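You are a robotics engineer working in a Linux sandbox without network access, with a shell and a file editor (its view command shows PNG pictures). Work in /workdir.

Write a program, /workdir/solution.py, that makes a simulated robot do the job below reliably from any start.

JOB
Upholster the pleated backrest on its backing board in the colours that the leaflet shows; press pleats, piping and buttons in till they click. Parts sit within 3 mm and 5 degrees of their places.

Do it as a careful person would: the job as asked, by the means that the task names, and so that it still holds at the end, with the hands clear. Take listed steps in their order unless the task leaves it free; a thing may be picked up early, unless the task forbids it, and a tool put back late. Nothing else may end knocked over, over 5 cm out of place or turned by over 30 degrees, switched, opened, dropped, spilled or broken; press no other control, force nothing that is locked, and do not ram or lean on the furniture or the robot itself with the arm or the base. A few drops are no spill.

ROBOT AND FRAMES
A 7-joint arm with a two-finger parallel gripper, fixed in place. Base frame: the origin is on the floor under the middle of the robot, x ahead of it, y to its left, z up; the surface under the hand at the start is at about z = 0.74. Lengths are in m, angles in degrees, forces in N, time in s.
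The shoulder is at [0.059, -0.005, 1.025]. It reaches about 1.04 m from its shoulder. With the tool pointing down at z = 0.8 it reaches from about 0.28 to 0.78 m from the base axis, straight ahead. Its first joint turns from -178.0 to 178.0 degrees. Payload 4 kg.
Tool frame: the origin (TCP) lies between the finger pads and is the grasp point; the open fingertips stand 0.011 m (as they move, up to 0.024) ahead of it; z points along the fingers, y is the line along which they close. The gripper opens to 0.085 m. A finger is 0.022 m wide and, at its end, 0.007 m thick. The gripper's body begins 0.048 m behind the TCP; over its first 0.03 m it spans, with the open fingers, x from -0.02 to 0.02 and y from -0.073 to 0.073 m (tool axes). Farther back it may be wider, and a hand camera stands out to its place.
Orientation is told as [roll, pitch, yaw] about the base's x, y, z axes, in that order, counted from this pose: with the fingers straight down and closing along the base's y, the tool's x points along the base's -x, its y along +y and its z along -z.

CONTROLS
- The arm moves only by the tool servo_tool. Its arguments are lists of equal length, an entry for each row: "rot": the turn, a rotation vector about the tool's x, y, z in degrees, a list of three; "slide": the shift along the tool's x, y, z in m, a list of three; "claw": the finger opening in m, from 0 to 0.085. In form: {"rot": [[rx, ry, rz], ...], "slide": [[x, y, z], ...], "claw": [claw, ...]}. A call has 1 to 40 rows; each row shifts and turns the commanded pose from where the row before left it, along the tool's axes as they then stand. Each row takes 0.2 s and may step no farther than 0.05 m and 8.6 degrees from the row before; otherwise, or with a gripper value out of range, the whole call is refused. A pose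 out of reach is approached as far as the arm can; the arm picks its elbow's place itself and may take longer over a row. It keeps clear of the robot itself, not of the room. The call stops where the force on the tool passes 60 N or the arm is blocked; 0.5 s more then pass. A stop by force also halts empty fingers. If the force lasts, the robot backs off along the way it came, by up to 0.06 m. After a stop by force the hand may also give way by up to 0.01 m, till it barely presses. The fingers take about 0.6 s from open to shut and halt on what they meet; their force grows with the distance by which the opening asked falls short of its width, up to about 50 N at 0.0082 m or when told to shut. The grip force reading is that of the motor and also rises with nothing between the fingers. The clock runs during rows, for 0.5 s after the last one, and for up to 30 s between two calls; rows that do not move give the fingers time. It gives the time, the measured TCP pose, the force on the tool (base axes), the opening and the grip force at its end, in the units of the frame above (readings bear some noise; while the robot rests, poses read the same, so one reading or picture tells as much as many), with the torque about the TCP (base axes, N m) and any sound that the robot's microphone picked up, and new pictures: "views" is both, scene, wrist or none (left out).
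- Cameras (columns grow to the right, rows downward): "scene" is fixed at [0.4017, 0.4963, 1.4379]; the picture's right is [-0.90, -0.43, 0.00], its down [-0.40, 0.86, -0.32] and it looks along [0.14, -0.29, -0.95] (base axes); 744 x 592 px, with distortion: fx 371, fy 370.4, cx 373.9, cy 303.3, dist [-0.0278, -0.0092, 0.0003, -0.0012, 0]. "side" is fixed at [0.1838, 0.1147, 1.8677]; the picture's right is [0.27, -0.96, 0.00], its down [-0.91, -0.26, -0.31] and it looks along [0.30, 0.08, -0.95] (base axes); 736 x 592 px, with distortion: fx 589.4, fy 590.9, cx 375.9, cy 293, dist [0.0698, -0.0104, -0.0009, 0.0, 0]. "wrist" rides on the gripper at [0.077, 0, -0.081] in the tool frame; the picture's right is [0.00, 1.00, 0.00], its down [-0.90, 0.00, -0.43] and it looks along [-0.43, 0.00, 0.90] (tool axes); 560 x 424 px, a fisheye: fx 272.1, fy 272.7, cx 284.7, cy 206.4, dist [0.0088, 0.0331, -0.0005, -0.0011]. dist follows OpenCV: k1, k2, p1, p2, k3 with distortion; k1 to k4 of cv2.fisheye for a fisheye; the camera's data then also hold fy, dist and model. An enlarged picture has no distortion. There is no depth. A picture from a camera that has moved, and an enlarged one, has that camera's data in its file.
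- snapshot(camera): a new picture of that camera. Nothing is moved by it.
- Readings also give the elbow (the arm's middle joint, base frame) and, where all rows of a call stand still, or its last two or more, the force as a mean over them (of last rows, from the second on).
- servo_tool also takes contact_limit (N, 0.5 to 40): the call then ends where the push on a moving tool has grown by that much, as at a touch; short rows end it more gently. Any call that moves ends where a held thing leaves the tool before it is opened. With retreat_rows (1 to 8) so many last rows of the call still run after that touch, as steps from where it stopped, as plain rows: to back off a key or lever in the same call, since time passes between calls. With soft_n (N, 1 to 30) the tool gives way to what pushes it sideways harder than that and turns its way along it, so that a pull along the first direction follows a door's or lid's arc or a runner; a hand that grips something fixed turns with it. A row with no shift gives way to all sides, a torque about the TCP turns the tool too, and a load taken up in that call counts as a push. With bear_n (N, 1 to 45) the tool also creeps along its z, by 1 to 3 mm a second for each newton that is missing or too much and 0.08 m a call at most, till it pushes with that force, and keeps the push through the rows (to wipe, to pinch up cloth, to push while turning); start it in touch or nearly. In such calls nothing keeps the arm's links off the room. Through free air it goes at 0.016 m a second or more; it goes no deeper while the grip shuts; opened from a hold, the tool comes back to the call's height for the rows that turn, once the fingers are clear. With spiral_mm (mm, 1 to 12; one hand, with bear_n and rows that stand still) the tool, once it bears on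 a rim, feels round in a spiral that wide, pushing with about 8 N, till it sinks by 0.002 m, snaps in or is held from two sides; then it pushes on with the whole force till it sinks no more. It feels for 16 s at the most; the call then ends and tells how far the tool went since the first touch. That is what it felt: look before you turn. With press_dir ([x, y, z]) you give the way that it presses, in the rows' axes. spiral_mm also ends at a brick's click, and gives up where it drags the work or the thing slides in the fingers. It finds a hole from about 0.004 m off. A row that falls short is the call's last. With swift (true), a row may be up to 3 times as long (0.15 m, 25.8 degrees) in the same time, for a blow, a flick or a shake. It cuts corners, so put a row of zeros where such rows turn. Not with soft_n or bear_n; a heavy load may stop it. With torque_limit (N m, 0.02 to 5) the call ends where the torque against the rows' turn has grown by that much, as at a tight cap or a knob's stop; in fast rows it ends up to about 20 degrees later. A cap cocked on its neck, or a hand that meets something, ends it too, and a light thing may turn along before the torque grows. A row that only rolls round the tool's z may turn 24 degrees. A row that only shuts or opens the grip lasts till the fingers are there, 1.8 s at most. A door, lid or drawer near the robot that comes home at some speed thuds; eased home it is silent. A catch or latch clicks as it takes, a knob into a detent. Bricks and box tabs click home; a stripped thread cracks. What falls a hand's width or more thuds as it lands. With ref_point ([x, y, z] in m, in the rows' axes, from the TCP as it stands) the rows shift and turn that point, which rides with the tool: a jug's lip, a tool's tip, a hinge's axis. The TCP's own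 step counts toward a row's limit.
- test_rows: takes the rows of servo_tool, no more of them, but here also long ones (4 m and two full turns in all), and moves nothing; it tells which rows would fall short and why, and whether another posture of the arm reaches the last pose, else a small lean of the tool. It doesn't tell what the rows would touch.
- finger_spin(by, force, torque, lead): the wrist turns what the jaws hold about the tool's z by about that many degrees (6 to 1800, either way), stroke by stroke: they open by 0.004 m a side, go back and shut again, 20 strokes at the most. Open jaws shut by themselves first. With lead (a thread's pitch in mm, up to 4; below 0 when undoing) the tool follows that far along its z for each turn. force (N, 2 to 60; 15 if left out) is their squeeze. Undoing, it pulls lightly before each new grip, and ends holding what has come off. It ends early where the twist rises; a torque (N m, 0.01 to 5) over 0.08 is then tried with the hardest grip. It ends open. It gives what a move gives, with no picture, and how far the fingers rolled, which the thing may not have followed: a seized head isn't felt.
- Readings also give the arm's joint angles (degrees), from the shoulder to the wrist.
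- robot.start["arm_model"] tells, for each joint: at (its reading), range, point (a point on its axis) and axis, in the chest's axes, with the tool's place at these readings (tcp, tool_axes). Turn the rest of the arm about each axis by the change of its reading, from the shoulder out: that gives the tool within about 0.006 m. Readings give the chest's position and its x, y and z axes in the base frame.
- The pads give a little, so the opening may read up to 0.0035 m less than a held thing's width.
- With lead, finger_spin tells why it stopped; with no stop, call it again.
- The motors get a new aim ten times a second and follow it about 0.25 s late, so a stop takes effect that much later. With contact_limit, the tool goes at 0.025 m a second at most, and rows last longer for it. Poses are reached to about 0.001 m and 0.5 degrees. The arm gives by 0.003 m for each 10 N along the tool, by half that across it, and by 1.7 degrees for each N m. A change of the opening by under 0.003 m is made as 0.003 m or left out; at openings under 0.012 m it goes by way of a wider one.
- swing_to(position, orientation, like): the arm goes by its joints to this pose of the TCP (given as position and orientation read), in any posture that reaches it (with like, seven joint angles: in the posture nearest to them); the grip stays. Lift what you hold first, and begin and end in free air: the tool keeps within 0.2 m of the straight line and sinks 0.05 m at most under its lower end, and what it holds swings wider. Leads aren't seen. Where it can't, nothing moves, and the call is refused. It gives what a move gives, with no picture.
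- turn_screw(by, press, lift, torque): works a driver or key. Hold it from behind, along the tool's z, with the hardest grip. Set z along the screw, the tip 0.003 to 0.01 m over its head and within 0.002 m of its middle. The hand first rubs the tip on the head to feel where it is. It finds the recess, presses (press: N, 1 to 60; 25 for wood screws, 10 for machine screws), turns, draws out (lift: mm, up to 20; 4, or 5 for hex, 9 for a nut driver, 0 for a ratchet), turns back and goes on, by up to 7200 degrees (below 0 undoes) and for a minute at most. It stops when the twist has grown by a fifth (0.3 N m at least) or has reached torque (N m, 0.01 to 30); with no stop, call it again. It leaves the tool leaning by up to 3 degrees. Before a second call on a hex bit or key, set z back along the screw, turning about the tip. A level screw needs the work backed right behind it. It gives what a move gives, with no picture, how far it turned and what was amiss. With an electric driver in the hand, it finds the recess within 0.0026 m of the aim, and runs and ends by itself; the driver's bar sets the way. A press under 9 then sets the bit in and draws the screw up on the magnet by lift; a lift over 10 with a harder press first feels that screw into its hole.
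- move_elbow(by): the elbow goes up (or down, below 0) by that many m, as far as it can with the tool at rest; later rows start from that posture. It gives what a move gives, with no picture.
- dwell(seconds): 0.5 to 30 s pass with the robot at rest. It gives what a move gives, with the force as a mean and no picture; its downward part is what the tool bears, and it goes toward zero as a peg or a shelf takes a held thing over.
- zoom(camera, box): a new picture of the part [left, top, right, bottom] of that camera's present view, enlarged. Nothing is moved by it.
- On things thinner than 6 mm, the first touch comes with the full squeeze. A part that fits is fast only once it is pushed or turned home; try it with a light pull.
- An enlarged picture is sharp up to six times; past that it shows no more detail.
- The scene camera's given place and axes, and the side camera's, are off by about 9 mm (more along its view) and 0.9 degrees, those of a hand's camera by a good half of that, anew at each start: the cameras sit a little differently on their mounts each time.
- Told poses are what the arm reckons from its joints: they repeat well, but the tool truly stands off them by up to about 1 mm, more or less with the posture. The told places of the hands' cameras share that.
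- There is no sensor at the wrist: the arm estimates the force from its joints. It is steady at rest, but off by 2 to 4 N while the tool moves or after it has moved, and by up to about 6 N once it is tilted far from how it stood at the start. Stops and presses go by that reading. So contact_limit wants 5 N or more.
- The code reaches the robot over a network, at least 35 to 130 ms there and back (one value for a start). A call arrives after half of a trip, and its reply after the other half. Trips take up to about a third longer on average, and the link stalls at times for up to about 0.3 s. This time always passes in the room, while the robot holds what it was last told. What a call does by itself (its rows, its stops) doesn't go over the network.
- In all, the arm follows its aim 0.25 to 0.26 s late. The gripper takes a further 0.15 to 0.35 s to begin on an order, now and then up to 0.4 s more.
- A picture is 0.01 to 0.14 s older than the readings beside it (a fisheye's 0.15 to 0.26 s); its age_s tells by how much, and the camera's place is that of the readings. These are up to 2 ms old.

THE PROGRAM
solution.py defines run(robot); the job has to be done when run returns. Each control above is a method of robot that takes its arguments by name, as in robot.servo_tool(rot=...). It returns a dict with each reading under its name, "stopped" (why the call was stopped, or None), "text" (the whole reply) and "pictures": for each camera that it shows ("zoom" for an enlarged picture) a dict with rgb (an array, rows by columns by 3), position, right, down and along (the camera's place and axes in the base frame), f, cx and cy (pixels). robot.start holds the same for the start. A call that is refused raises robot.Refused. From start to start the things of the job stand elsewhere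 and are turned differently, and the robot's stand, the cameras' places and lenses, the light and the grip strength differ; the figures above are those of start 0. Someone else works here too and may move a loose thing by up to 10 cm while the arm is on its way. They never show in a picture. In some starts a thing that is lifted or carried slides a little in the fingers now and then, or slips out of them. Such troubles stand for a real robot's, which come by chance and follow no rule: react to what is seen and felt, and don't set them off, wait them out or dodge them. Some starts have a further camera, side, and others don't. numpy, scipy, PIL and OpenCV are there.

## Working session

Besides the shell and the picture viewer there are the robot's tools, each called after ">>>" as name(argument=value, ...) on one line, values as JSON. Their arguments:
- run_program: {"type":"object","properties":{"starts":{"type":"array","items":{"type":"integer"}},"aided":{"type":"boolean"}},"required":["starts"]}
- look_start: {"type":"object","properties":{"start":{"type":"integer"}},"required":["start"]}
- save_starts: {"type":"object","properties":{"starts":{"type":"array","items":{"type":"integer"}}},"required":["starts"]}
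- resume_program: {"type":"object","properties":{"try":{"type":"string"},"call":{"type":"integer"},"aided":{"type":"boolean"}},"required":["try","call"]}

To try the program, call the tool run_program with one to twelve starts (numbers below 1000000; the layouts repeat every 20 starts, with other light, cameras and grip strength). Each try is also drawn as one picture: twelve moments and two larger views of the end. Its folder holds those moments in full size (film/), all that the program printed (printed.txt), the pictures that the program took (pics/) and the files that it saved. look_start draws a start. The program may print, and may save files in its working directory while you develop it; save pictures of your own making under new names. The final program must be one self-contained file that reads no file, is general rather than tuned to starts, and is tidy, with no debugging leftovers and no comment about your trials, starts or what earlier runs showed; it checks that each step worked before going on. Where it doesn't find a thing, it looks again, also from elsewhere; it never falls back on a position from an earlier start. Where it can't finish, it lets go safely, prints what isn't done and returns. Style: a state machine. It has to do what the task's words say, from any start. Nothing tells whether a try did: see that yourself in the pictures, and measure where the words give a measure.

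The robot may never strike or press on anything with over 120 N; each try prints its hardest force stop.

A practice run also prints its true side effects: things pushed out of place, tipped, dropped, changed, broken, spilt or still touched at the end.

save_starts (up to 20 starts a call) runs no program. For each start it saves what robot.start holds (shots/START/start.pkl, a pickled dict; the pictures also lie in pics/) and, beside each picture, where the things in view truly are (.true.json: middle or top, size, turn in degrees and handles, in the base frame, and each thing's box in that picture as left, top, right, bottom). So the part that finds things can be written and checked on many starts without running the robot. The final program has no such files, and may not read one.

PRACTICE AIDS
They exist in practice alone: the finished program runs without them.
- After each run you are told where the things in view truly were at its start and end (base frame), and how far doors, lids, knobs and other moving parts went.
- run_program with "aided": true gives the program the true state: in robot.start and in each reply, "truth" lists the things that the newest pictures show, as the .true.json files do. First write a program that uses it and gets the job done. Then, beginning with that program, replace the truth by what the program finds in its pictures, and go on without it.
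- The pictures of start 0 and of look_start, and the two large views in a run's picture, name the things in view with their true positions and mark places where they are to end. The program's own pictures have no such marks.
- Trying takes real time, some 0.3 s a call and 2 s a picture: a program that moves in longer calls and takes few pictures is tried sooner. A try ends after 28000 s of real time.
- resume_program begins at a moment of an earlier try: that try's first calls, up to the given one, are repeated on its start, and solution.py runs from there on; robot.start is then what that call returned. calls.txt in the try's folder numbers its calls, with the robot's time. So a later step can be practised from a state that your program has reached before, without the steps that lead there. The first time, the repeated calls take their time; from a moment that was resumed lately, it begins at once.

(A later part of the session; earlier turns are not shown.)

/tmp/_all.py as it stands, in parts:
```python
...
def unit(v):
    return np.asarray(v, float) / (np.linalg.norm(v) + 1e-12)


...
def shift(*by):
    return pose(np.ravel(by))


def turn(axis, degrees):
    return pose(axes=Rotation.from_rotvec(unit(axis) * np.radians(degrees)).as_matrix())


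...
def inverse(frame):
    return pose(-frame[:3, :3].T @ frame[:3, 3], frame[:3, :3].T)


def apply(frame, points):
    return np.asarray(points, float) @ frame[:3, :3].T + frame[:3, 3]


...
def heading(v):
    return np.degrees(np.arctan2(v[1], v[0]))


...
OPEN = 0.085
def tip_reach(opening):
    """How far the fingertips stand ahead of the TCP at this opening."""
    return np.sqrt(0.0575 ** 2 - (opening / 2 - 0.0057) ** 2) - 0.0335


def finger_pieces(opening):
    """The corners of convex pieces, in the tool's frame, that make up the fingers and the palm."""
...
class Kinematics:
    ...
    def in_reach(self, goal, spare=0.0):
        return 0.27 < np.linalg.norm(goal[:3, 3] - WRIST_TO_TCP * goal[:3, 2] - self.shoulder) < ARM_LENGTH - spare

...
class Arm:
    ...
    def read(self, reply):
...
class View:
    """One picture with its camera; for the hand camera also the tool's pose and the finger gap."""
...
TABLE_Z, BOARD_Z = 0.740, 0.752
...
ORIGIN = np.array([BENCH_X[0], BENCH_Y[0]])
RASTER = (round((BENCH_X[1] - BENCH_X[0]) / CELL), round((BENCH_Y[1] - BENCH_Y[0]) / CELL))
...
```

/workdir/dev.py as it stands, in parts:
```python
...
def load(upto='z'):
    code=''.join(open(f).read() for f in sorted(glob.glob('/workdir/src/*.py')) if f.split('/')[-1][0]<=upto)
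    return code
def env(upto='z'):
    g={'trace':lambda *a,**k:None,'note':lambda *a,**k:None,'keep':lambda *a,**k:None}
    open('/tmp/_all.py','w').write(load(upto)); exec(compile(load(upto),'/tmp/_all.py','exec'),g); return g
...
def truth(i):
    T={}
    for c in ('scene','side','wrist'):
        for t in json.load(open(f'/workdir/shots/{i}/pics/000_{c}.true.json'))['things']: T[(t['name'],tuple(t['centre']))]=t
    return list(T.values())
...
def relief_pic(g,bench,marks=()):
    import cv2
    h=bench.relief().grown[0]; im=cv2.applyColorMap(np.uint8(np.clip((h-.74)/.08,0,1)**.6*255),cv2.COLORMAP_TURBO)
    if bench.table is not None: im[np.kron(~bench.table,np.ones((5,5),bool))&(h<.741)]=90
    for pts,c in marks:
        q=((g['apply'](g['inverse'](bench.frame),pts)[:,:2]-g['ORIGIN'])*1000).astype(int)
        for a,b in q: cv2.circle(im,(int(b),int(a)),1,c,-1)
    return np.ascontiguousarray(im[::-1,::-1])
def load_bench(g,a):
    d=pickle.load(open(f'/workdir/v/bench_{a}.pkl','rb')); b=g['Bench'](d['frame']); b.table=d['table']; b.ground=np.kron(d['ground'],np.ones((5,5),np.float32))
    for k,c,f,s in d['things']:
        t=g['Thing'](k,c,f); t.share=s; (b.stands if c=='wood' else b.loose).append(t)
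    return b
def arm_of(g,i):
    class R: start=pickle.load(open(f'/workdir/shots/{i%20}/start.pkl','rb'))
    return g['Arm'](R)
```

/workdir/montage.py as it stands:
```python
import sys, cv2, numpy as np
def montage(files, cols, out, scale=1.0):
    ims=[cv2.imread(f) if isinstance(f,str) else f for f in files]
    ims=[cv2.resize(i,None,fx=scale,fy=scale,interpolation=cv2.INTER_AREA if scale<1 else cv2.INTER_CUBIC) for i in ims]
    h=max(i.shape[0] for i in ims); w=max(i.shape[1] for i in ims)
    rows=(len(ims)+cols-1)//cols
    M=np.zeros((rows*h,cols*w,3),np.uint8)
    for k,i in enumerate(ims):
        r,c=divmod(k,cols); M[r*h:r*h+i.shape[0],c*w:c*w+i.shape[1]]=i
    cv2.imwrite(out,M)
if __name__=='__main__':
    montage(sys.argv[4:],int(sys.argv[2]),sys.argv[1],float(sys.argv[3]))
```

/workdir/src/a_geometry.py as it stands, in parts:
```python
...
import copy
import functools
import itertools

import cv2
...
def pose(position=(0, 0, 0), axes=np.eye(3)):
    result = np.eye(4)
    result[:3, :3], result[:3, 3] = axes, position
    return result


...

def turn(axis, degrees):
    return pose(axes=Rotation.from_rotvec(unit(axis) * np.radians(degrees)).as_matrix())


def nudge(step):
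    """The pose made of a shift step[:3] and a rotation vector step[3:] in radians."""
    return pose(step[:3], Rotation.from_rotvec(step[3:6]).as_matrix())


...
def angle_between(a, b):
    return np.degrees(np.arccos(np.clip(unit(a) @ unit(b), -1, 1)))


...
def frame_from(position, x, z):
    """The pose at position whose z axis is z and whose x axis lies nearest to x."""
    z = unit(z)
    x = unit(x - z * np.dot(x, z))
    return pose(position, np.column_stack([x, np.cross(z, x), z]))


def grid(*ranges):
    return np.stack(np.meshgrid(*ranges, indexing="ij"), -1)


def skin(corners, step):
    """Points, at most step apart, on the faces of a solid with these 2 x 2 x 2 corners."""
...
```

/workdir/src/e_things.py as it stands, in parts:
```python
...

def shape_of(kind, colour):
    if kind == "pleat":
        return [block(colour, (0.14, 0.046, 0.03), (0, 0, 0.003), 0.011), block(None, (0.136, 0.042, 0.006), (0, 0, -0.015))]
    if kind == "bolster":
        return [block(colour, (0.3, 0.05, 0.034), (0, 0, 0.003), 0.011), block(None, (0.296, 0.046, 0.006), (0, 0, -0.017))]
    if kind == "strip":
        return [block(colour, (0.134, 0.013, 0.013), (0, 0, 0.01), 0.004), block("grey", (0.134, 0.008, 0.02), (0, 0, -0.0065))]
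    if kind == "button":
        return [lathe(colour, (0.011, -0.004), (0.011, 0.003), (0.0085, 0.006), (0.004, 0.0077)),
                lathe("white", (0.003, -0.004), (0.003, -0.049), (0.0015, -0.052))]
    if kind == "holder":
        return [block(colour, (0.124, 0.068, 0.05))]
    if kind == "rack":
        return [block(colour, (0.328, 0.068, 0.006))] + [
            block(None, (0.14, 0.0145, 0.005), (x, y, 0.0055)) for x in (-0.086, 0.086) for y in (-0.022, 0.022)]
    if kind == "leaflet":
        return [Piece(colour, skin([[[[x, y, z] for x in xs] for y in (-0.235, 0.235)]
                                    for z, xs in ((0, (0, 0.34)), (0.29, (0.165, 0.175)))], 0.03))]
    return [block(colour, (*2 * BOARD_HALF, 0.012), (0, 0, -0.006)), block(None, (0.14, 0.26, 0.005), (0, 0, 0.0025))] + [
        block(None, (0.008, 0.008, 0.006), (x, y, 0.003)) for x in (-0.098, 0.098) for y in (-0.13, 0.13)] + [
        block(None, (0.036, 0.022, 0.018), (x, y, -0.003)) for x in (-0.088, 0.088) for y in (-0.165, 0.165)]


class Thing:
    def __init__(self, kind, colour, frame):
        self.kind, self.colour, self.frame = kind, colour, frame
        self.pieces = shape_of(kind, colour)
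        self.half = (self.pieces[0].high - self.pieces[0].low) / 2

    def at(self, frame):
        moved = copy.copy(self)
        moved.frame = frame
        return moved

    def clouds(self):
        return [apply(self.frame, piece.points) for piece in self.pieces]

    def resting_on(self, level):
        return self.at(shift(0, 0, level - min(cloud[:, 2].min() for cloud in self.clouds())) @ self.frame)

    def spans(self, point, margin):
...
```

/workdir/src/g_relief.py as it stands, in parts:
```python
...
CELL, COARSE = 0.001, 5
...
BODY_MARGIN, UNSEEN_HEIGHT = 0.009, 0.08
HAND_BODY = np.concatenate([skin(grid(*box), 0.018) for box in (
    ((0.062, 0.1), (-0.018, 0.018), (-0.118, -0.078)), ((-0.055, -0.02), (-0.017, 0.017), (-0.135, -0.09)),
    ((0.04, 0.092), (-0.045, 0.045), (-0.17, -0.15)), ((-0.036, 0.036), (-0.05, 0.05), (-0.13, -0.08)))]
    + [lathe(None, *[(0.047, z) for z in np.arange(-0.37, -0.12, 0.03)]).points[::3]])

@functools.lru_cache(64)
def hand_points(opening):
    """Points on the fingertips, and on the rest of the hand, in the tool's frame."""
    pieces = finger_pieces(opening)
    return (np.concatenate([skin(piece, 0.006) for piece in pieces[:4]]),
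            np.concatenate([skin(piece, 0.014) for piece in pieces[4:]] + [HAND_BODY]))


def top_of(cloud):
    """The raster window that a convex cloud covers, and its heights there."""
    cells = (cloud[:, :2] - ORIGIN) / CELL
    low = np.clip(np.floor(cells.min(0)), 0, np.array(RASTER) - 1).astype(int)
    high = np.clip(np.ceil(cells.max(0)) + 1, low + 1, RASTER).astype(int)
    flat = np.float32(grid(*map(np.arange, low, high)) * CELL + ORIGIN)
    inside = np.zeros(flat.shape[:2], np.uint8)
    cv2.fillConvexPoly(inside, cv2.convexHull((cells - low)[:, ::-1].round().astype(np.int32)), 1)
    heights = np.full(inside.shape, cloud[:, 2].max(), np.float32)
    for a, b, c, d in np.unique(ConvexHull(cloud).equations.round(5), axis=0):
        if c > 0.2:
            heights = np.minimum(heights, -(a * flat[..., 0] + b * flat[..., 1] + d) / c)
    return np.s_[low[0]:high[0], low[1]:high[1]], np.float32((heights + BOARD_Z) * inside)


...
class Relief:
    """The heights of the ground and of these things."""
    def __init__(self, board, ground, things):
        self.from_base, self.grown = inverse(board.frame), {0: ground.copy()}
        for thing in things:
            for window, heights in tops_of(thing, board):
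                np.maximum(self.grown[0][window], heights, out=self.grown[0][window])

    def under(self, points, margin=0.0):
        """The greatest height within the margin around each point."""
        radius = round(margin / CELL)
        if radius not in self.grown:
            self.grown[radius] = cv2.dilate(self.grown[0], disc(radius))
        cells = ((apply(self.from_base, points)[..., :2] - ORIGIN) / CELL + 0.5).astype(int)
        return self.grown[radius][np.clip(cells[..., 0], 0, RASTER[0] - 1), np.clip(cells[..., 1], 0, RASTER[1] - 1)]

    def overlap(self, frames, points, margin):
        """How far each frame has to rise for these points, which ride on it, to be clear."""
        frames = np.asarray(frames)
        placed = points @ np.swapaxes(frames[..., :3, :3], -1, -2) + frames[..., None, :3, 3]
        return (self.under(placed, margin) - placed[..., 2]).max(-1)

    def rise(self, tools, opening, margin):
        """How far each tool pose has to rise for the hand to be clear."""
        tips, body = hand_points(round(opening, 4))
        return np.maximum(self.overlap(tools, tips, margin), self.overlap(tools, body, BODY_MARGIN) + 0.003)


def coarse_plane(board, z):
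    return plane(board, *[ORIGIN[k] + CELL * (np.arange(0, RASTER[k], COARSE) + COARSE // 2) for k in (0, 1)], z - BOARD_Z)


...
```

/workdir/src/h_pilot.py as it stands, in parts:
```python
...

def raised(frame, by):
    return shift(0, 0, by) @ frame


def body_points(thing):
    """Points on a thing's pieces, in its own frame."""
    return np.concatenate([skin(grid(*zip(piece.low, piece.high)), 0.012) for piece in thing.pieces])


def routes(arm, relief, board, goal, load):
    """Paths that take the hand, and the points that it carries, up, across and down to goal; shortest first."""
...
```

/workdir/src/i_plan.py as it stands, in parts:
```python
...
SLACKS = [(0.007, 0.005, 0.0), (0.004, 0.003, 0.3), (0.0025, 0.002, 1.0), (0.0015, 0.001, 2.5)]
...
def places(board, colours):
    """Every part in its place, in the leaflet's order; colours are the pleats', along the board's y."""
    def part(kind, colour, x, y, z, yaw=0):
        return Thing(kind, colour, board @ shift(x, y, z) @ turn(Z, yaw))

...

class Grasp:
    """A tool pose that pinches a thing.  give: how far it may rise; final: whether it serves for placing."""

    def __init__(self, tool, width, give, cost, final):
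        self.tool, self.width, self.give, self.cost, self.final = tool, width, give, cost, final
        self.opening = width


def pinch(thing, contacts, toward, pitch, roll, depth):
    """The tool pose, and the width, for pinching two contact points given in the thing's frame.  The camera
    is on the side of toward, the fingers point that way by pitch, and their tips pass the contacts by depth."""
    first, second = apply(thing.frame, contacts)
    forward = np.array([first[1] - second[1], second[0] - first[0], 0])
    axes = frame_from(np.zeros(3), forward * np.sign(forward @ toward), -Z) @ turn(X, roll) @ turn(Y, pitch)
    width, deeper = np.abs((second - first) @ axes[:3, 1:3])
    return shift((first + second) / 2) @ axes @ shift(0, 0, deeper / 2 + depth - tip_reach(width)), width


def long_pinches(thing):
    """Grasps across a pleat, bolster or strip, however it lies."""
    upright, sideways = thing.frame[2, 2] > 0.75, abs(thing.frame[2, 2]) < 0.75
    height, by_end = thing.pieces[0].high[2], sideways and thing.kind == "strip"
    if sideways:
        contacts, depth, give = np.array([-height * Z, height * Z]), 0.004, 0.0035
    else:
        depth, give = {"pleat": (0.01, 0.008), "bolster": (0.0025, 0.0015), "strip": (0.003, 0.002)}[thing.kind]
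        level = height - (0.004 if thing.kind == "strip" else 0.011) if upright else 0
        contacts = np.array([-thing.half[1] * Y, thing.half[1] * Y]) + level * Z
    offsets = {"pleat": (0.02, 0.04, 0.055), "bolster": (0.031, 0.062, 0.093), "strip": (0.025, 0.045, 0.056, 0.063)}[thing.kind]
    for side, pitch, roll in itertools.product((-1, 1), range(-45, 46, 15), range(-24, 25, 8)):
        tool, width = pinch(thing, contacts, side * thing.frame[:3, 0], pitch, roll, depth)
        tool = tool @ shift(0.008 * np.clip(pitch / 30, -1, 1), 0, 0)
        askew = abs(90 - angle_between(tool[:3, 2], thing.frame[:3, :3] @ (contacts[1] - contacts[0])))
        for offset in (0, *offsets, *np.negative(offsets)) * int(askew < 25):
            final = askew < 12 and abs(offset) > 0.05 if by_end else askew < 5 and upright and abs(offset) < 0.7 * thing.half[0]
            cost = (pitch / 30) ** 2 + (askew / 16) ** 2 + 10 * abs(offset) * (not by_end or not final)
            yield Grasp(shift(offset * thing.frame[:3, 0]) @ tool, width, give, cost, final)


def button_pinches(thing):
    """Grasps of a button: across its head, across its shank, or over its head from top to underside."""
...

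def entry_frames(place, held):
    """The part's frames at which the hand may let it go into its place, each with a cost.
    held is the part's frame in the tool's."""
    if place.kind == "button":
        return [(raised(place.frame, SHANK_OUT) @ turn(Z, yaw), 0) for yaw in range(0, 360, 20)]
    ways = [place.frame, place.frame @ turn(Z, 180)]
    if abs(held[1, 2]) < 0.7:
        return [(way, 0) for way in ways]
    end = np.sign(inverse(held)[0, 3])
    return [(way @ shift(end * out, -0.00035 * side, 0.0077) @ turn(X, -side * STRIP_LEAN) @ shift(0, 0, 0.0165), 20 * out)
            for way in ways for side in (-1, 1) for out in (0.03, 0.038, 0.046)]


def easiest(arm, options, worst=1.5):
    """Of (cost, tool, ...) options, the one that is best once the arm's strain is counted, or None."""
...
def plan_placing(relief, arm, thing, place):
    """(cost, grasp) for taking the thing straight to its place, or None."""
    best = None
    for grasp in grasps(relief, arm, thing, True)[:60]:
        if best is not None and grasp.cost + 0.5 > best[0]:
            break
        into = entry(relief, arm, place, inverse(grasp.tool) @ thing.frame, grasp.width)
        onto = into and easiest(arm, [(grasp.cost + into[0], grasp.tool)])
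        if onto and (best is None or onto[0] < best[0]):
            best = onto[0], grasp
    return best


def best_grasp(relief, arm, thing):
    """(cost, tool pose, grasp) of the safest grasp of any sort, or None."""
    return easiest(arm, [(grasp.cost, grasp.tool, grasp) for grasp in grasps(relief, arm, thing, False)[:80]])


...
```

```bash
cd /workdir && cat > t18.py <<'E'
import dev,pickle,sys,time
globals().update(dev.env('i')); from montage import montage
ims=[]
for spec in sys.argv[1:]:
    a,u,v=spec.split(','); i=int(a.split('start')[-1])%20; bench=dev.load_bench(globals(),a); arm=dev.arm_of(globals(),i)
    t=min(bench.loose,key=lambda t:np.linalg.norm(apply(inverse(bench.frame),t.centre)[:2]*1000-[float(u),float(v)]))
    bench.loose=[x for x in bench.loose if x.kind!='pleat' and (t.kind!='button' or x.kind=='button')]
    d=(arm.model.shoulder-t.centre)*[1,1,0]
    im=dev.relief_pic(globals(),bench,[(t.centre+np.arange(.03,.11,.01)[:,None]*unit(d),(255,255,255))]); c=(np.array(RASTER)-((apply(inverse(bench.frame),t.centre)[:2]-ORIGIN)*1000)).astype(int)
    im=np.pad(im,((130,130),(130,130),(0,0)))[c[0]:c[0]+260,c[1]:c[1]+260].copy(); im[:2]=255; im[:,:2]=255
    cv2.putText(im,f'{i} r={np.linalg.norm(d):.2f}',(5,250),0,.6,(255,255,255),2); ims.append(im)
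montage(ims,7,'v/w.png')
E
python3 t18.py 13,98,-522 0,129,-515 0,-5,-361 1,-146,-505 2,26,-497 3,85,-497 5,184,-378 8,-134,-492 8,167,-326 14,171,-417 10,101,-482 12,160,-353 19,65,-502 19,167,-330 13,164,447 0,176,434 0,66,470 3,152,464 3,212,463 3,125,365 4,166,422 5,154,374 6,215,264 9,44,479 9,163,388 12,222,453 15,179,460 19,76,463
```

```text
(no output)
```

View /workdir/v/w.png

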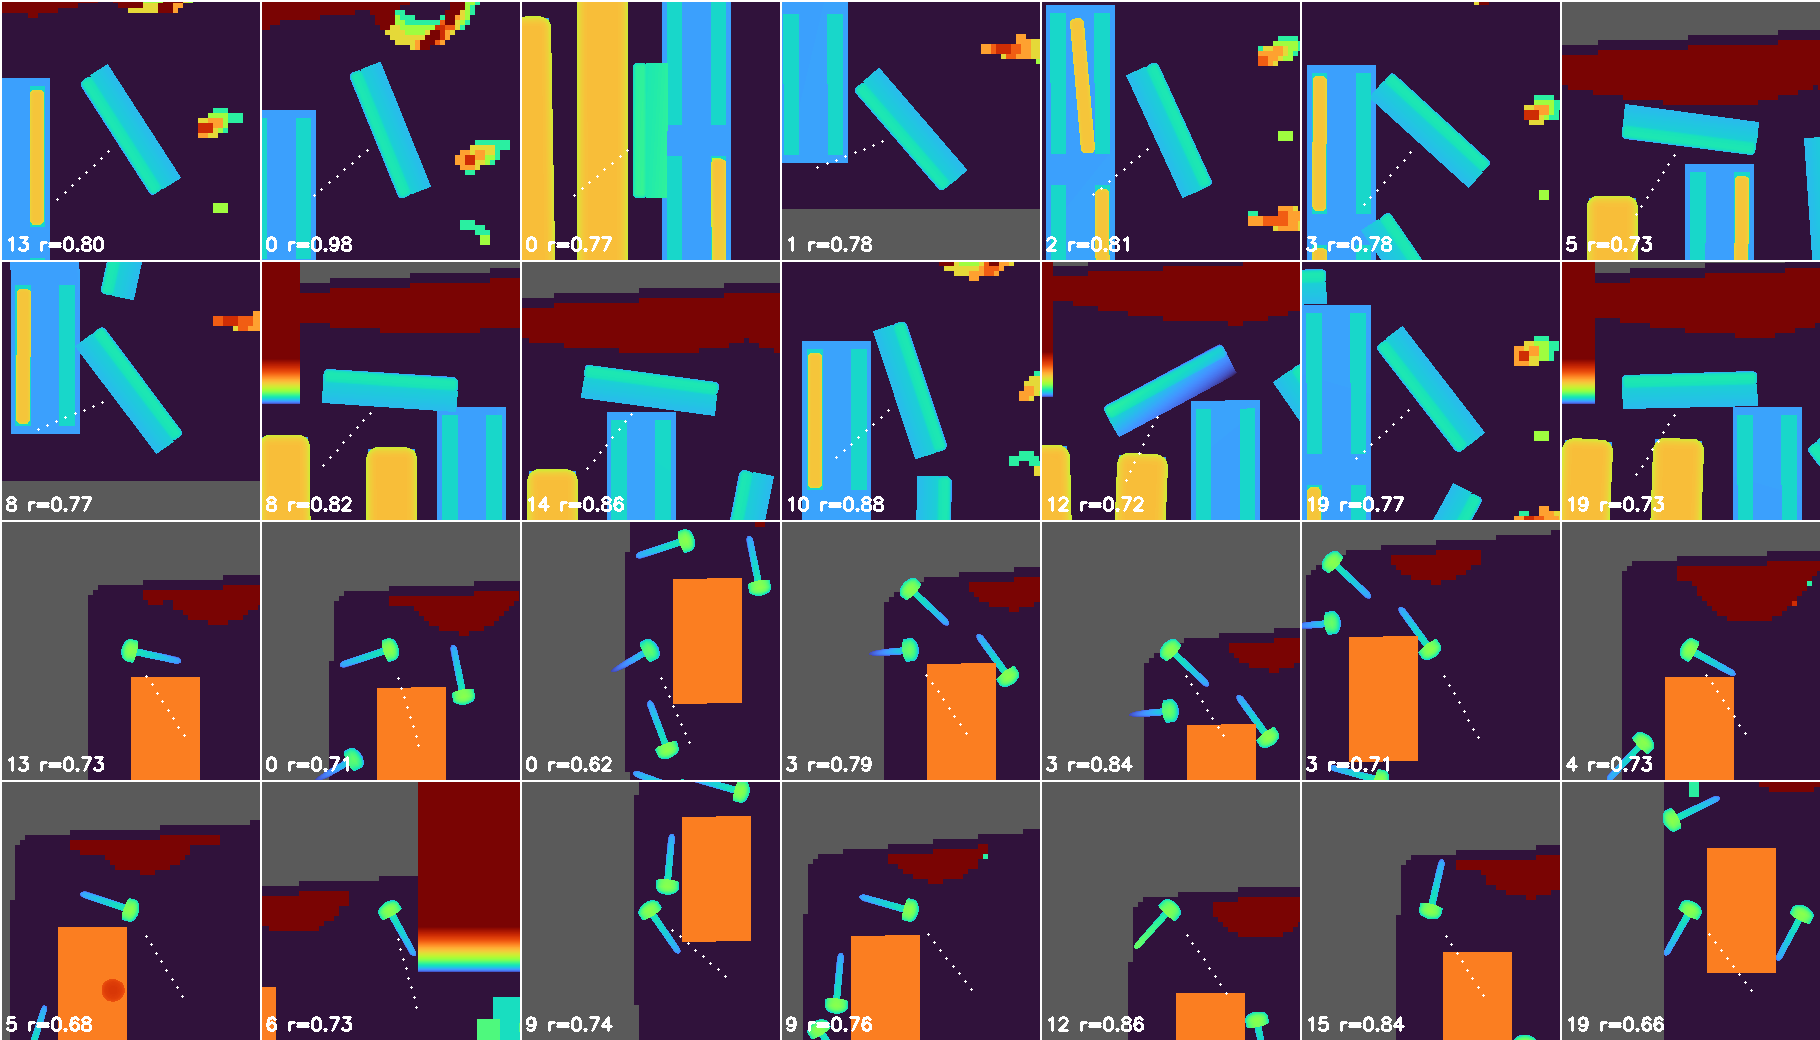

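```bash
cd /workdir
cat > t19.py <<'E'
# synthetic benches: old fits + true buttons + clutter of a new survey
import dev,pickle,json
globals().update(dev.env('i'))
ref=pickle.load(open('v/bench_018_start14.pkl','rb'))
for i in range(20):
    d=pickle.load(open(f'v/bench_{i}.pkl','rb')); g=d['ground'].copy(); g[104:]=.74; g[(g>.815)]=.74; g[110:]=ref['ground'][110:]; g[104:110,200:]=ref['ground'][104:110,200:]
    th=[x for x in d['things'] if x[0] not in('button','pleat')]; T=dev.truth(i)
    for t in T:
        if 'button' in t['name']:
            old=[x for x in d['things'] if x[0]=='button' and np.linalg.norm(apply(x[2],[0,0,-.022])-t['centre'])<.005]
            if old: th.append(old[0]); continue
            f=shift(t['centre'])@turn(Z,t['yaw']+180*int(__import__('sys').argv[1]))@turn(Y,t['tilt'])@shift(0,0,.022); th.append(('button','blue',f,1))
    th+=[x for x in d['things'] if x[0]=='pleat']
    pickle.dump(dict(frame=d['frame'],table=ref['table'],ground=g,things=th),open(f'v/bench_syn_start{i}.pkl','wb'))
    if i<2:
        for t in T:
            if 'button' in t['name']:
                old=[x for x in d['things'] if x[0]=='button' and np.linalg.norm(apply(x[2],[0,0,-.022])-t['centre'])<.005]
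                if old: print(t['yaw'],round(heading(old[0][2][:3,2])),end='; ')
E
python3 t19.py 0
```

```text
148.0 61; 173.0 -66; -156.0 -16; 124.0 -115; 152.0 -27; -24.0 -123; 141.0 18; 126.0 -115; -22.0 157; -163.0 18; 118.0 -4; 
```

```bash
cd /workdir && python3 - <<'E'
p='/workdir/src/g_relief.py'; s=open(p).read()
a=s.index("@functools.lru_cache(64)"); b=s.index("def top_of")
s=s[:a]+'''@functools.lru_cache(100)
def finger_points(millimetres):
    """Points on the fingers and the palm, in the tool's frame, at this opening."""
    return np.concatenate([skin(piece, 0.006 if number < 4 else 0.011) for number, piece in enumerate(finger_pieces(millimetres / 1000))])


'''+s[b:]
s=s.replace('''        tips, body = hand_points(round(opening, 4))
        return np.maximum(self.overlap(tools, tips, margin), self.overlap(tools, body, BODY_MARGIN) + 0.003)''','''        return np.maximum(self.overlap(tools, finger_points(round(1000 * opening)), margin),
                          self.overlap(tools, HAND_BODY, BODY_MARGIN) + 0.003)''')
open(p,'w').write(s)
p='/workdir/src/a_geometry.py'; s=open(p).read()
s=s.replace("import functools\n","import functools\nimport heapq\n")
s=s.replace('''def nudge(step):''','''def turn_about(point, axis, degrees):
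    return shift(point) @ turn(axis, degrees) @ shift(np.negative(point))


def raised(frame, by):
    return shift(0, 0, by) @ frame


def nudge(step):''')
s=s.replace('''def turn(axis, degrees):
    return pose(axes=Rotation.from_rotvec(unit(axis) * np.radians(degrees)).as_matrix())''','''def turn(axis, degrees):
    return pose(axes=cv2.Rodrigues(unit(axis) * np.radians(degrees))[0])''')
open(p,'w').write(s)
p='/workdir/src/h_pilot.py'; s=open(p).read()
s=s.replace('''def raised(frame, by):
    return shift(0, 0, by) @ frame


def body_points(thing):
    """Points on a thing's pieces, in its own frame."""
    return np.concatenate([skin(grid(*zip(piece.low, piece.high)), 0.012) for piece in thing.pieces])


''','')
open(p,'w').write(s)
p='/workdir/src/e_things.py'; s=open(p).read()
s=s.replace('''def shape_of(kind, colour):''','''@functools.lru_cache(None)
def shape_of(kind, colour):''')
s=s.replace('''        self.half = (self.pieces[0].high - self.pieces[0].low) / 2
''','''        self.half = (self.pieces[0].high - self.pieces[0].low) / 2
        self.points = np.concatenate([skin(grid(*zip(piece.low, piece.high)), 0.012) for piece in self.pieces])
''')
s=s.replace('''        return self.at(shift(0, 0, level - min(cloud[:, 2].min() for cloud in self.clouds())) @ self.frame)
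''','''        return self.at(raised(self.frame, level - self.heights()[0]))
''')
s=s.replace('''    def resting_on(self''','''    def heights(self):
        """The heights of its lowest and its highest point."""
        z = np.concatenate(self.clouds())[:, 2]
        return z.min(), z.max()

    def resting_on(self''')
open(p,'w').write(s)

p='/workdir/src/i_plan.py'; s=open(p).read()
a=s.index("class Grasp:"); b=s.index("def entry_frames(")
s=s[:a]+'''class Grasp:
    """A tool pose that pinches a thing.  give: how far it may rise; final: whether it serves for placing;
    skew: by how much the fingers close askew to the thing, as seen from above."""

    def __init__(self, tool, width, give, cost, final=False, skew=0):
        self.tool, self.width, self.give, self.final, self.skew = tool, width, give, final, skew
        self.cost, self.opening = cost + (skew / 18) ** 2, None


def pinch(thing, contacts, toward, pitch, roll, depth):
    """The tool pose, and the width, for pinching two contact points given in the thing's frame.  The camera
    is on the side of toward, the fingers point that way by pitch, and their tips pass the contacts by depth."""
    first, second = apply(thing.frame, contacts)
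    forward = np.array([first[1] - second[1], second[0] - first[0], 0])
    axes = frame_from(np.zeros(3), forward * np.sign(forward @ toward), -Z) @ turn(X, roll) @ turn(Y, pitch)
    width, deeper = np.abs((second - first) @ axes[:3, 1:3])
    return shift((first + second) / 2) @ axes @ shift(0, 0, deeper / 2 + depth - tip_reach(width)), width


def long_pinches(thing):
    """Grasps across a pleat, bolster or strip, however it lies."""
    upright, sideways = thing.frame[2, 2] > 0.75, abs(thing.frame[2, 2]) < 0.75
    height, by_end = thing.pieces[0].high[2], sideways and thing.kind == "strip"
    if sideways:
        contacts, depth, give = np.array([-height * Z, height * Z]), 0.004, 0.0035
    else:
        depth, give = {"pleat": (0.01, 0.009), "bolster": (0.0025, 0.0015), "strip": (0.003, 0.002)}[thing.kind]
        level = height - (0.004 if thing.kind == "strip" else 0.011) if upright else 0
        contacts = np.array([-thing.half[1] * Y, thing.half[1] * Y]) + level * Z
    offsets = {"pleat": (0.02, 0.04, 0.055), "bolster": (0.031, 0.062, 0.093), "strip": (0.025, 0.045, 0.056, 0.063)}[thing.kind]
    for side, pitch, roll in itertools.product((-1, 1), (0, 15, -15, 30, -30, 45, -45, 55, -55), range(-24, 25, 8)):
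        tool, width = pinch(thing, contacts, side * thing.frame[:3, 0], pitch, roll, depth)
        tool = tool @ shift(0.008 * np.clip(pitch / 30, -1, 1), 0, 0)
        askew = abs(90 - angle_between(tool[:3, 2], thing.frame[:3, :3] @ (contacts[1] - contacts[0])))
        for offset in (0, *offsets, *np.negative(offsets)) * int(askew < 25):
            final = askew < 12 and abs(offset) > 0.05 if by_end else askew < 5 and upright and abs(offset) < 0.7 * thing.half[0]
            cost = (pitch / 30) ** 2 + (askew / 16) ** 2 + 10 * abs(offset) * (not by_end or not final)
            there = shift(offset * thing.frame[:3, 0]) @ tool
            yield Grasp(there, width, give, cost, final and abs(pitch) < 50)
            for skew in (-30, -15, 15, 30) * (by_end and abs(pitch) > 20 and abs(offset) < 0.05):
                yield Grasp(turn_about(apply(thing.frame, offset * X), Z, skew) @ there, width, give, cost, skew=skew)


def button_pinches(thing):
    """Grasps of a button: across its head, across its shank, or over its head from top to underside."""
    shank = -thing.frame[:3, 2]
    if shank[2] < -0.8:
        for yaw, pitch in itertools.product(range(0, 360, 15), (0, 20, 40, -20)):
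            spun = thing.at(thing.frame @ turn(Z, yaw))
            tool, width = pinch(spun, [-0.011 * Y, 0.011 * Y], spun.frame[:3, 0], pitch, 0, 0.003)
            yield Grasp(tool, width, 0.002 + 0.0001 * abs(pitch), (pitch / 30) ** 2, True)
        return
    level = thing.at(frame_from(thing.centre, Z, -shank))
    for side, pitch, roll, skew in itertools.product(
            (1, -1), (41, 52, 30, 20, 10, 0, -10, -20, -30, -45), (0, -12, 12, -24, 24), (0, -15, 15, -30, 30)):
        final = side > 0 and pitch > 25 and not skew
        cost, about = ((pitch - 41 * final) / 30) ** 2 + (roll / 18) ** 2, turn_about(thing.centre, shank, roll)
        tool = about @ pinch(level, [-0.011 * Y, 0.011 * Y], side * shank, side * pitch, 0, 0.0075)[0]
        yield Grasp(turn_about(thing.centre, Z, skew) @ tool @ shift(0.004 * final, 0, 0), 0.022, 0.007, cost, final, skew)
        for down in (0.02, 0.036) * (abs(roll) < 20):
            tool = about @ pinch(level, [[0, -0.003, -down], [0, 0.003, -down]], side * shank, pitch, 0, 0.004)[0]
            yield Grasp(turn_about(thing.centre + down * shank, Z, skew) @ tool @ shift(0.008 * np.clip(pitch / 30, -1, 1), 0, 0),
                        0.006, 0.004, cost + 0.5 + 20 * down, skew=skew)
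        tool = pinch(level, [[0.005, 0, -0.004], [0.005, 0, 0.0073]], side * level.frame[:3, 1], 0, roll / 2, 0.001)[0]
        yield Grasp(turn_about(thing.centre, Z, skew) @ turn_about(thing.centre, shank, pitch) @ tool, 0.012, 0.0015, cost + 2, skew=skew)


def with_room(relief, own, grasp):
    """The grasp with the opening, and at the height, that leave the fingers most room; or None."""
    width, best = grasp.width, None
    least = relief.rise(grasp.tool, width, 0.001) + 0.001
    while grasp.skew and least < grasp.give and own.rise(raised(grasp.tool, max(least, 0)), width + 0.003, 0) > 0:
        width += 0.003
        if width > OPEN - 0.014:
            return None
    for slack, margin, penalty in SLACKS[::-1] * int(least < grasp.give):
        rise = max(0, least, relief.rise(grasp.tool, width + 2 * slack, margin) + 0.001)
        cost = grasp.cost + penalty + 0.6 * rise / grasp.give
        if rise >= grasp.give:
            break
        if best is None or cost < best.cost:
            best = copy.copy(grasp)
            best.tool, best.opening, best.cost = raised(grasp.tool, rise), width + 2 * slack, cost
    return best


def grasps(relief, arm, thing, final):
    """Yields the grasps for which there is room around the thing, the safest first."""
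    own = relief.only(thing)
    queue = [(grasp.cost, number, grasp) for number, grasp in
             enumerate((button_pinches if thing.kind == "button" else long_pinches)(thing))
             if (grasp.final or not final) and arm.model.in_reach(grasp.tool, 0.004)]
    heapq.heapify(queue)
    while queue:
        _, number, grasp = heapq.heappop(queue)
        if grasp.opening is not None:
            yield grasp
        elif grasp := with_room(relief, own, grasp):
            heapq.heappush(queue, (grasp.cost, number, grasp))


'''+s[b:]
s=s.replace("for grasp in grasps(relief, arm, thing, True)[:60]:","for grasp in itertools.islice(grasps(relief, arm, thing, True), 40):")
a=s.index("def best_grasp(")
s=s[:a]+'''def plan_taking(relief, arm, thing):
    """(cost, grasp) of the safest grasp of any sort, or None."""
    return easiest(arm, [(grasp.cost, grasp.tool, grasp) for grasp in itertools.islice(grasps(relief, arm, thing, False), 25)],
                   )[::2] if False else _taking(relief, arm, thing)


'''
s=s[:a]+'''def plan_taking(relief, arm, thing):
    """(cost, grasp) of the safest grasp of any sort, or None."""
    best = easiest(arm, [(grasp.cost, grasp.tool, grasp) for grasp in itertools.islice(grasps(relief, arm, thing, False), 25)])
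    return best and best[::2]


def free_spots(bench, arm, thing):
    """Points of the table with room around them and in easy reach, the best first."""
    points = coarse_plane(bench.frame, TABLE_Z)
    free = bench.table & (bench.relief(without=thing).under(points) < TABLE_Z + 0.002)
    room = ndimage.distance_transform_edt(free) * COARSE * CELL
    away = np.linalg.norm((points - arm.model.shoulder)[..., :2], axis=-1)
    cost = (0.6 * np.linalg.norm(points - thing.centre, axis=-1) + 0.6 * np.linalg.norm(points - bench.frame[:3, 3], axis=-1)
            + 3 * np.abs(away - 0.5) - 12 * np.minimum(room, 0.07))
    cost[room < 0.03] = np.inf
    spots = []
    while np.isfinite(cost).any() and len(spots) < 10:
        spots.append(points[np.unravel_index(cost.argmin(), cost.shape)])
        cost[np.linalg.norm(points - spots[-1], axis=-1) < 0.04] = np.inf
    return spots


def lies_free(bench, thing, moved, margin):
    """Whether the thing, moved so, is on the table and clear of everything else."""
    points = apply(moved.frame, thing.points)
    cells = ((apply(inverse(bench.frame), points)[:, :2] - ORIGIN) / (CELL * COARSE)).astype(int)
    on_table = bench.table[tuple(np.clip(cells, 0, np.array(bench.table.shape) - 1).T)]
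    return on_table.mean() > 0.9 and np.mean(bench.relief(without=thing).under(points, margin) > moved.heights()[0] + 0.008) < 0.02


def toppled(thing):
    return thing.kind in ("pleat", "bolster") and thing.frame[2, 2] < 0.75


def righted(thing):
    """The turn with which a part is put down: as it lay, or rolled so that it falls toward its base."""
    if thing.kind == "button" and thing.frame[2, 2] > 0.8:
        return turn(thing.frame[:3, 1], 50) @ pose(axes=thing.frame[:3, :3])
    roll = np.sign(thing.frame[2, 1]) * 58 * toppled(thing)
    return pose(axes=thing.frame[:3, :3]) @ turn(X, -roll)


def plan_parking(bench, arm, thing, place, grasp):
    """(tool pose, thing) for putting the grasped thing down on a free spot from which it can be taken well."""
    relief, held, found = bench.relief(without=thing), inverse(grasp.tool) @ thing.frame, []
    for rank, spot in enumerate(free_spots(bench, arm, thing)):
        options = []
        for yaw in range(-180, 180, 30):
            parked = thing.at(turn(Z, yaw) @ righted(thing))
            parked = parked.at(shift(spot - apply(parked.frame, thing.points).mean(0)) @ parked.frame).resting_on(TABLE_Z)
            tool = parked.frame @ inverse(held)
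            rise = max(0, relief.rise(tool, grasp.opening, 0.005) + 0.001)
            if rise < 0.008 and lies_free(bench, thing, parked, 0.016) and (ease := easiest(arm, [(0, tool)], 1)):
                options.append((ease[0] + abs(yaw) / 300 + 150 * rise + 0.1 * rank, raised(tool, rise), parked))
        for cost, tool, parked in sorted(options, key=lambda option: option[0])[:5]:
            plan = (0,) if toppled(thing) else plan_placing(relief, arm, parked, place)
            found.append((cost + (plan[0] if plan else 10), tool, parked))
            if plan and plan[0] < 1.5:
                break
        if found and min(option[0] for option in found) < 2 + 0.3 * rank:
            break
    return min(found, key=lambda option: option[0])[1:] if found else None


def stroke(bench, arm, thing, contact, direction, distance):
    """(cost, first pose, last pose) for pushing the thing so far at the contact point with shut fingers, or None."""
    (bottom, top), options = thing.heights(), []
    outward = unit((contact - arm.model.shoulder) * [1, 1, 0])
    for yaw, lean in itertools.product(range(0, 360, 90), (0, 15, 30, 45, 58)):
        tool = turn(np.cross(outward, Z), lean) @ turn(Z, yaw) @ frame_from(np.zeros(3), direction, -Z)
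        tool = shift(contact - tip_reach(0) * tool[:3, 2]) @ tool
        tool = raised(tool, bottom + 0.0015 - apply(tool, finger_points(0))[:, 2].min())
        fingers = apply(tool, finger_points(0))
        ahead = ((fingers[fingers[:, 2] < top] - contact) @ direction).max()
        path = np.array([shift(direction * (way - ahead)) @ tool for way in np.linspace(-0.004, distance, 12)])
        rise = max(0, bench.relief(without=thing).rise(path, 0, 0.002).max() + 0.001)
        if rise < 0.5 * (top - bottom) and arm.model.in_reach(path[0], 0.004) and arm.model.in_reach(path[-1], 0.004):
            options.append(((lean / 40) ** 2 + 150 * rise, raised(path[0], rise), raised(path[-1], rise)))
    return easiest(arm, options)


def shoves(thing):
    """Ways to push a thing along or across: (contact point, direction, offset from its middle)."""
    along = unit(thing.frame[:3, 2 if thing.kind == "button" else 0] * [1, 1, 0])
    cloud = np.concatenate(thing.clouds()) - thing.centre
    for direction in along, -along:
        yield thing.centre + direction * (cloud @ direction).min(), direction, 0
        across = np.cross(Z, direction)
        for offset in (0,) if thing.kind == "button" else (0, -0.75 * thing.half[0], 0.75 * thing.half[0]):
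            yield thing.centre + offset * direction + across * (cloud @ across).min(), across, offset


def shoved(thing, direction, offset, distance):
    """The thing after a push across it: straight on at its middle, else swung about a point beyond that."""
    if not offset:
        return thing.at(shift(distance * direction) @ thing.frame)
    beyond = -np.sign(offset) * 0.4 * thing.half[0]
    pivot = thing.centre + beyond * np.cross(direction, Z)
    return thing.at(turn_about(pivot, Z, np.degrees(np.arctan(distance / (offset - beyond)))) @ thing.frame)


def plan_pushing(bench, arm, thing):
    """(cost, first pose, last pose, thing after it) of a push that frees the thing or brings it nearer, or None."""
    def distance_of(part):
        return np.linalg.norm((apply(part.frame, part.points) - arm.model.shoulder)[:, :2], axis=1).min()

    options = []
    for contact, direction, offset in shoves(thing):
        for distance in (0.025, 0.05, 0.075, 0.11):
            steps = [shoved(thing, direction, offset, way) for way in np.linspace(0.012, distance + 0.005, 6)]
            push = all(lies_free(bench, thing, step, 0) for step in steps) and stroke(bench, arm, thing, contact, direction, distance)
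            if not push:
                break
            plan = plan_taking(bench.relief(without=thing), arm, steps[-1])
            gain = distance_of(thing) - distance_of(steps[-1])
            if plan or gain > 0.015:
                options.append((push[0] + (plan[0] if plan else 14 - 20 * gain) + 5 * distance, *push[1:], steps[-1]))
            if plan and plan[0] < 1:
                break
    return min(options, key=lambda option: option[0], default=None)


'''
open(p,'w').write(s)
p='/workdir/src/g_relief.py'; s=open(p).read()
s=s.replace('''        self.from_base, self.grown = inverse(board.frame), {0: ground.copy()}''','''        self.board, self.from_base, self.grown = board, inverse(board.frame), {0: ground.copy()}''')
s=s.replace('''    def under(self, points''','''    def only(self, thing):
        return Relief(self.board, np.zeros(RASTER, np.float32), [thing])

    def under(self, points''')
open(p,'w').write(s)
E
cat > t15.py <<'E'
import dev,pickle,sys,time
globals().update(dev.env('i'))
np.set_printoptions(precision=0,suppress=True,linewidth=170)
for a in sys.argv[1:]:
    a=a if '_' in a else 'syn_start'+a
    i=int(a.split('start')[-1])%20; bench=dev.load_bench(globals(),a); arm=dev.arm_of(globals(),i); t0=time.time(); out=''
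    uv=lambda t:','.join(str(int(x)) for x in apply(inverse(bench.frame),t.centre)[:2]*1000)
    for place in places(bench.frame,['white','teal','blue','teal','white']):
        C=[t for t in bench.loose if (t.kind,t.colour)==(place.kind,place.colour)]
        if not C: continue
        P=[(p[0],p[1],t) for t in C for p in [plan_placing(bench.relief(t),arm,t,place)] if p]
        if P: c,g,t=min(P,key=lambda p:p[0]); out+=f' {place.kind[0]}{c:.1f}' if c>2.5 else '.'
        else:
            P=[(p[0],p[1],t) for t in C for p in [plan_taking(bench.relief(t),arm,t)] if p]
            if P:
                c,g,t=min(P,key=lambda p:p[0]); k=plan_parking(bench,arm,t,place,g)
                out+=f' <{uv(t) if c>4 else place.kind[0]} w{g.width*1000:.0f}s{g.skew} c{c:.1f}{"" if k else " NOPARK"}>'
            if not P or c>5:
                t=C[0] if not P else t; k=plan_pushing(bench,arm,t); out+=f' {{{uv(t)} PUSH {k and (round(float(k[0]),1),uv(k[3]))}}}'
        bench.loose.remove(t); bench.placed.append(place)
    print(i,f'{time.time()-t0:.0f}s',out)
E
export OMP_NUM_THREADS=1; python3 t15.py $(seq 0 9) > /tmp/a.txt & python3 t15.py $(seq 10 19) >/tmp/b.txt; wait; cat /tmp/a.txt /tmp/b.txt
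```

```text
Traceback (most recent call last):
  File "/workdir/t15.py", line 11, in <module>
    P=[(p[0],p[1],t) for t in C for p in [plan_placing(bench.relief(t),arm,t,place)] if p]
                                          ~~~~~~~~~~~~^^^^^^^^^^^^^^^^^^^^^^^^^^^^^
  File "/tmp/_all.py", line 1253, in plan_placing
    for grasp in itertools.islice(grasps(relief, arm, thing, True), 40):
                 ~~~~~~~~~~~~~~~~^^^^^^^^^^^^^^^^^^^^^^^^^^^^^^^^^^^^^^
  File "/tmp/_all.py", line 1200, in grasps
    enumerate((button_pinches if thing.kind == "button" else long_pinches)(thing))
    ~~~~~~~~~^^^^^^^^^^^^^^^^^^^^^^^^^^^^^^^^^^^^^^^^^^^^^^^^^^^^^^^^^^^^^^^^^^^^^
  File "/tmp/_all.py", line 1149, in long_pinches
    for skew in (-30, -15, 15, 30) * (by_end and abs(pitch) > 20 and abs(offset) < 0.05):
                ~~~~~~~~~~~~~~~~~~~^~~~~~~~~~~~~~~~~~~~~~~~~~~~~~~~~~~~~~~~~~~~~~~~~~~~~
TypeError: can't multiply sequence by non-int of type 'numpy.bool'
Traceback (most recent call last):
  File "/workdir/t15.py", line 11, in <module>
    P=[(p[0],p[1],t) for t in C for p in [plan_placing(bench.relief(t),arm,t,place)] if p]
                                          ~~~~~~~~~~~~^^^^^^^^^^^^^^^^^^^^^^^^^^^^^
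  File "/tmp/_all.py", line 1253, in plan_placing
    for grasp in itertools.islice(grasps(relief, arm, thing, True), 40):
                 ~~~~~~~~~~~~~~~~^^^^^^^^^^^^^^^^^^^^^^^^^^^^^^^^^^^^^^
  File "/tmp/_all.py", line 1200, in grasps
    enumerate((button_pinches if thing.kind == "button" else long_pinches)(thing))
    ~~~~~~~~~^^^^^^^^^^^^^^^^^^^^^^^^^^^^^^^^^^^^^^^^^^^^^^^^^^^^^^^^^^^^^^^^^^^^^
  File "/tmp/_all.py", line 1149, in long_pinches
    for skew in (-30, -15, 15, 30) * (by_end and abs(pitch) > 20 and abs(offset) < 0.05):
                ~~~~~~~~~~~~~~~~~~~^~~~~~~~~~~~~~~~~~~~~~~~~~~~~~~~~~~~~~~~~~~~~~~~~~~~~
TypeError: can't multiply sequence by non-int of type 'numpy.bool'
```

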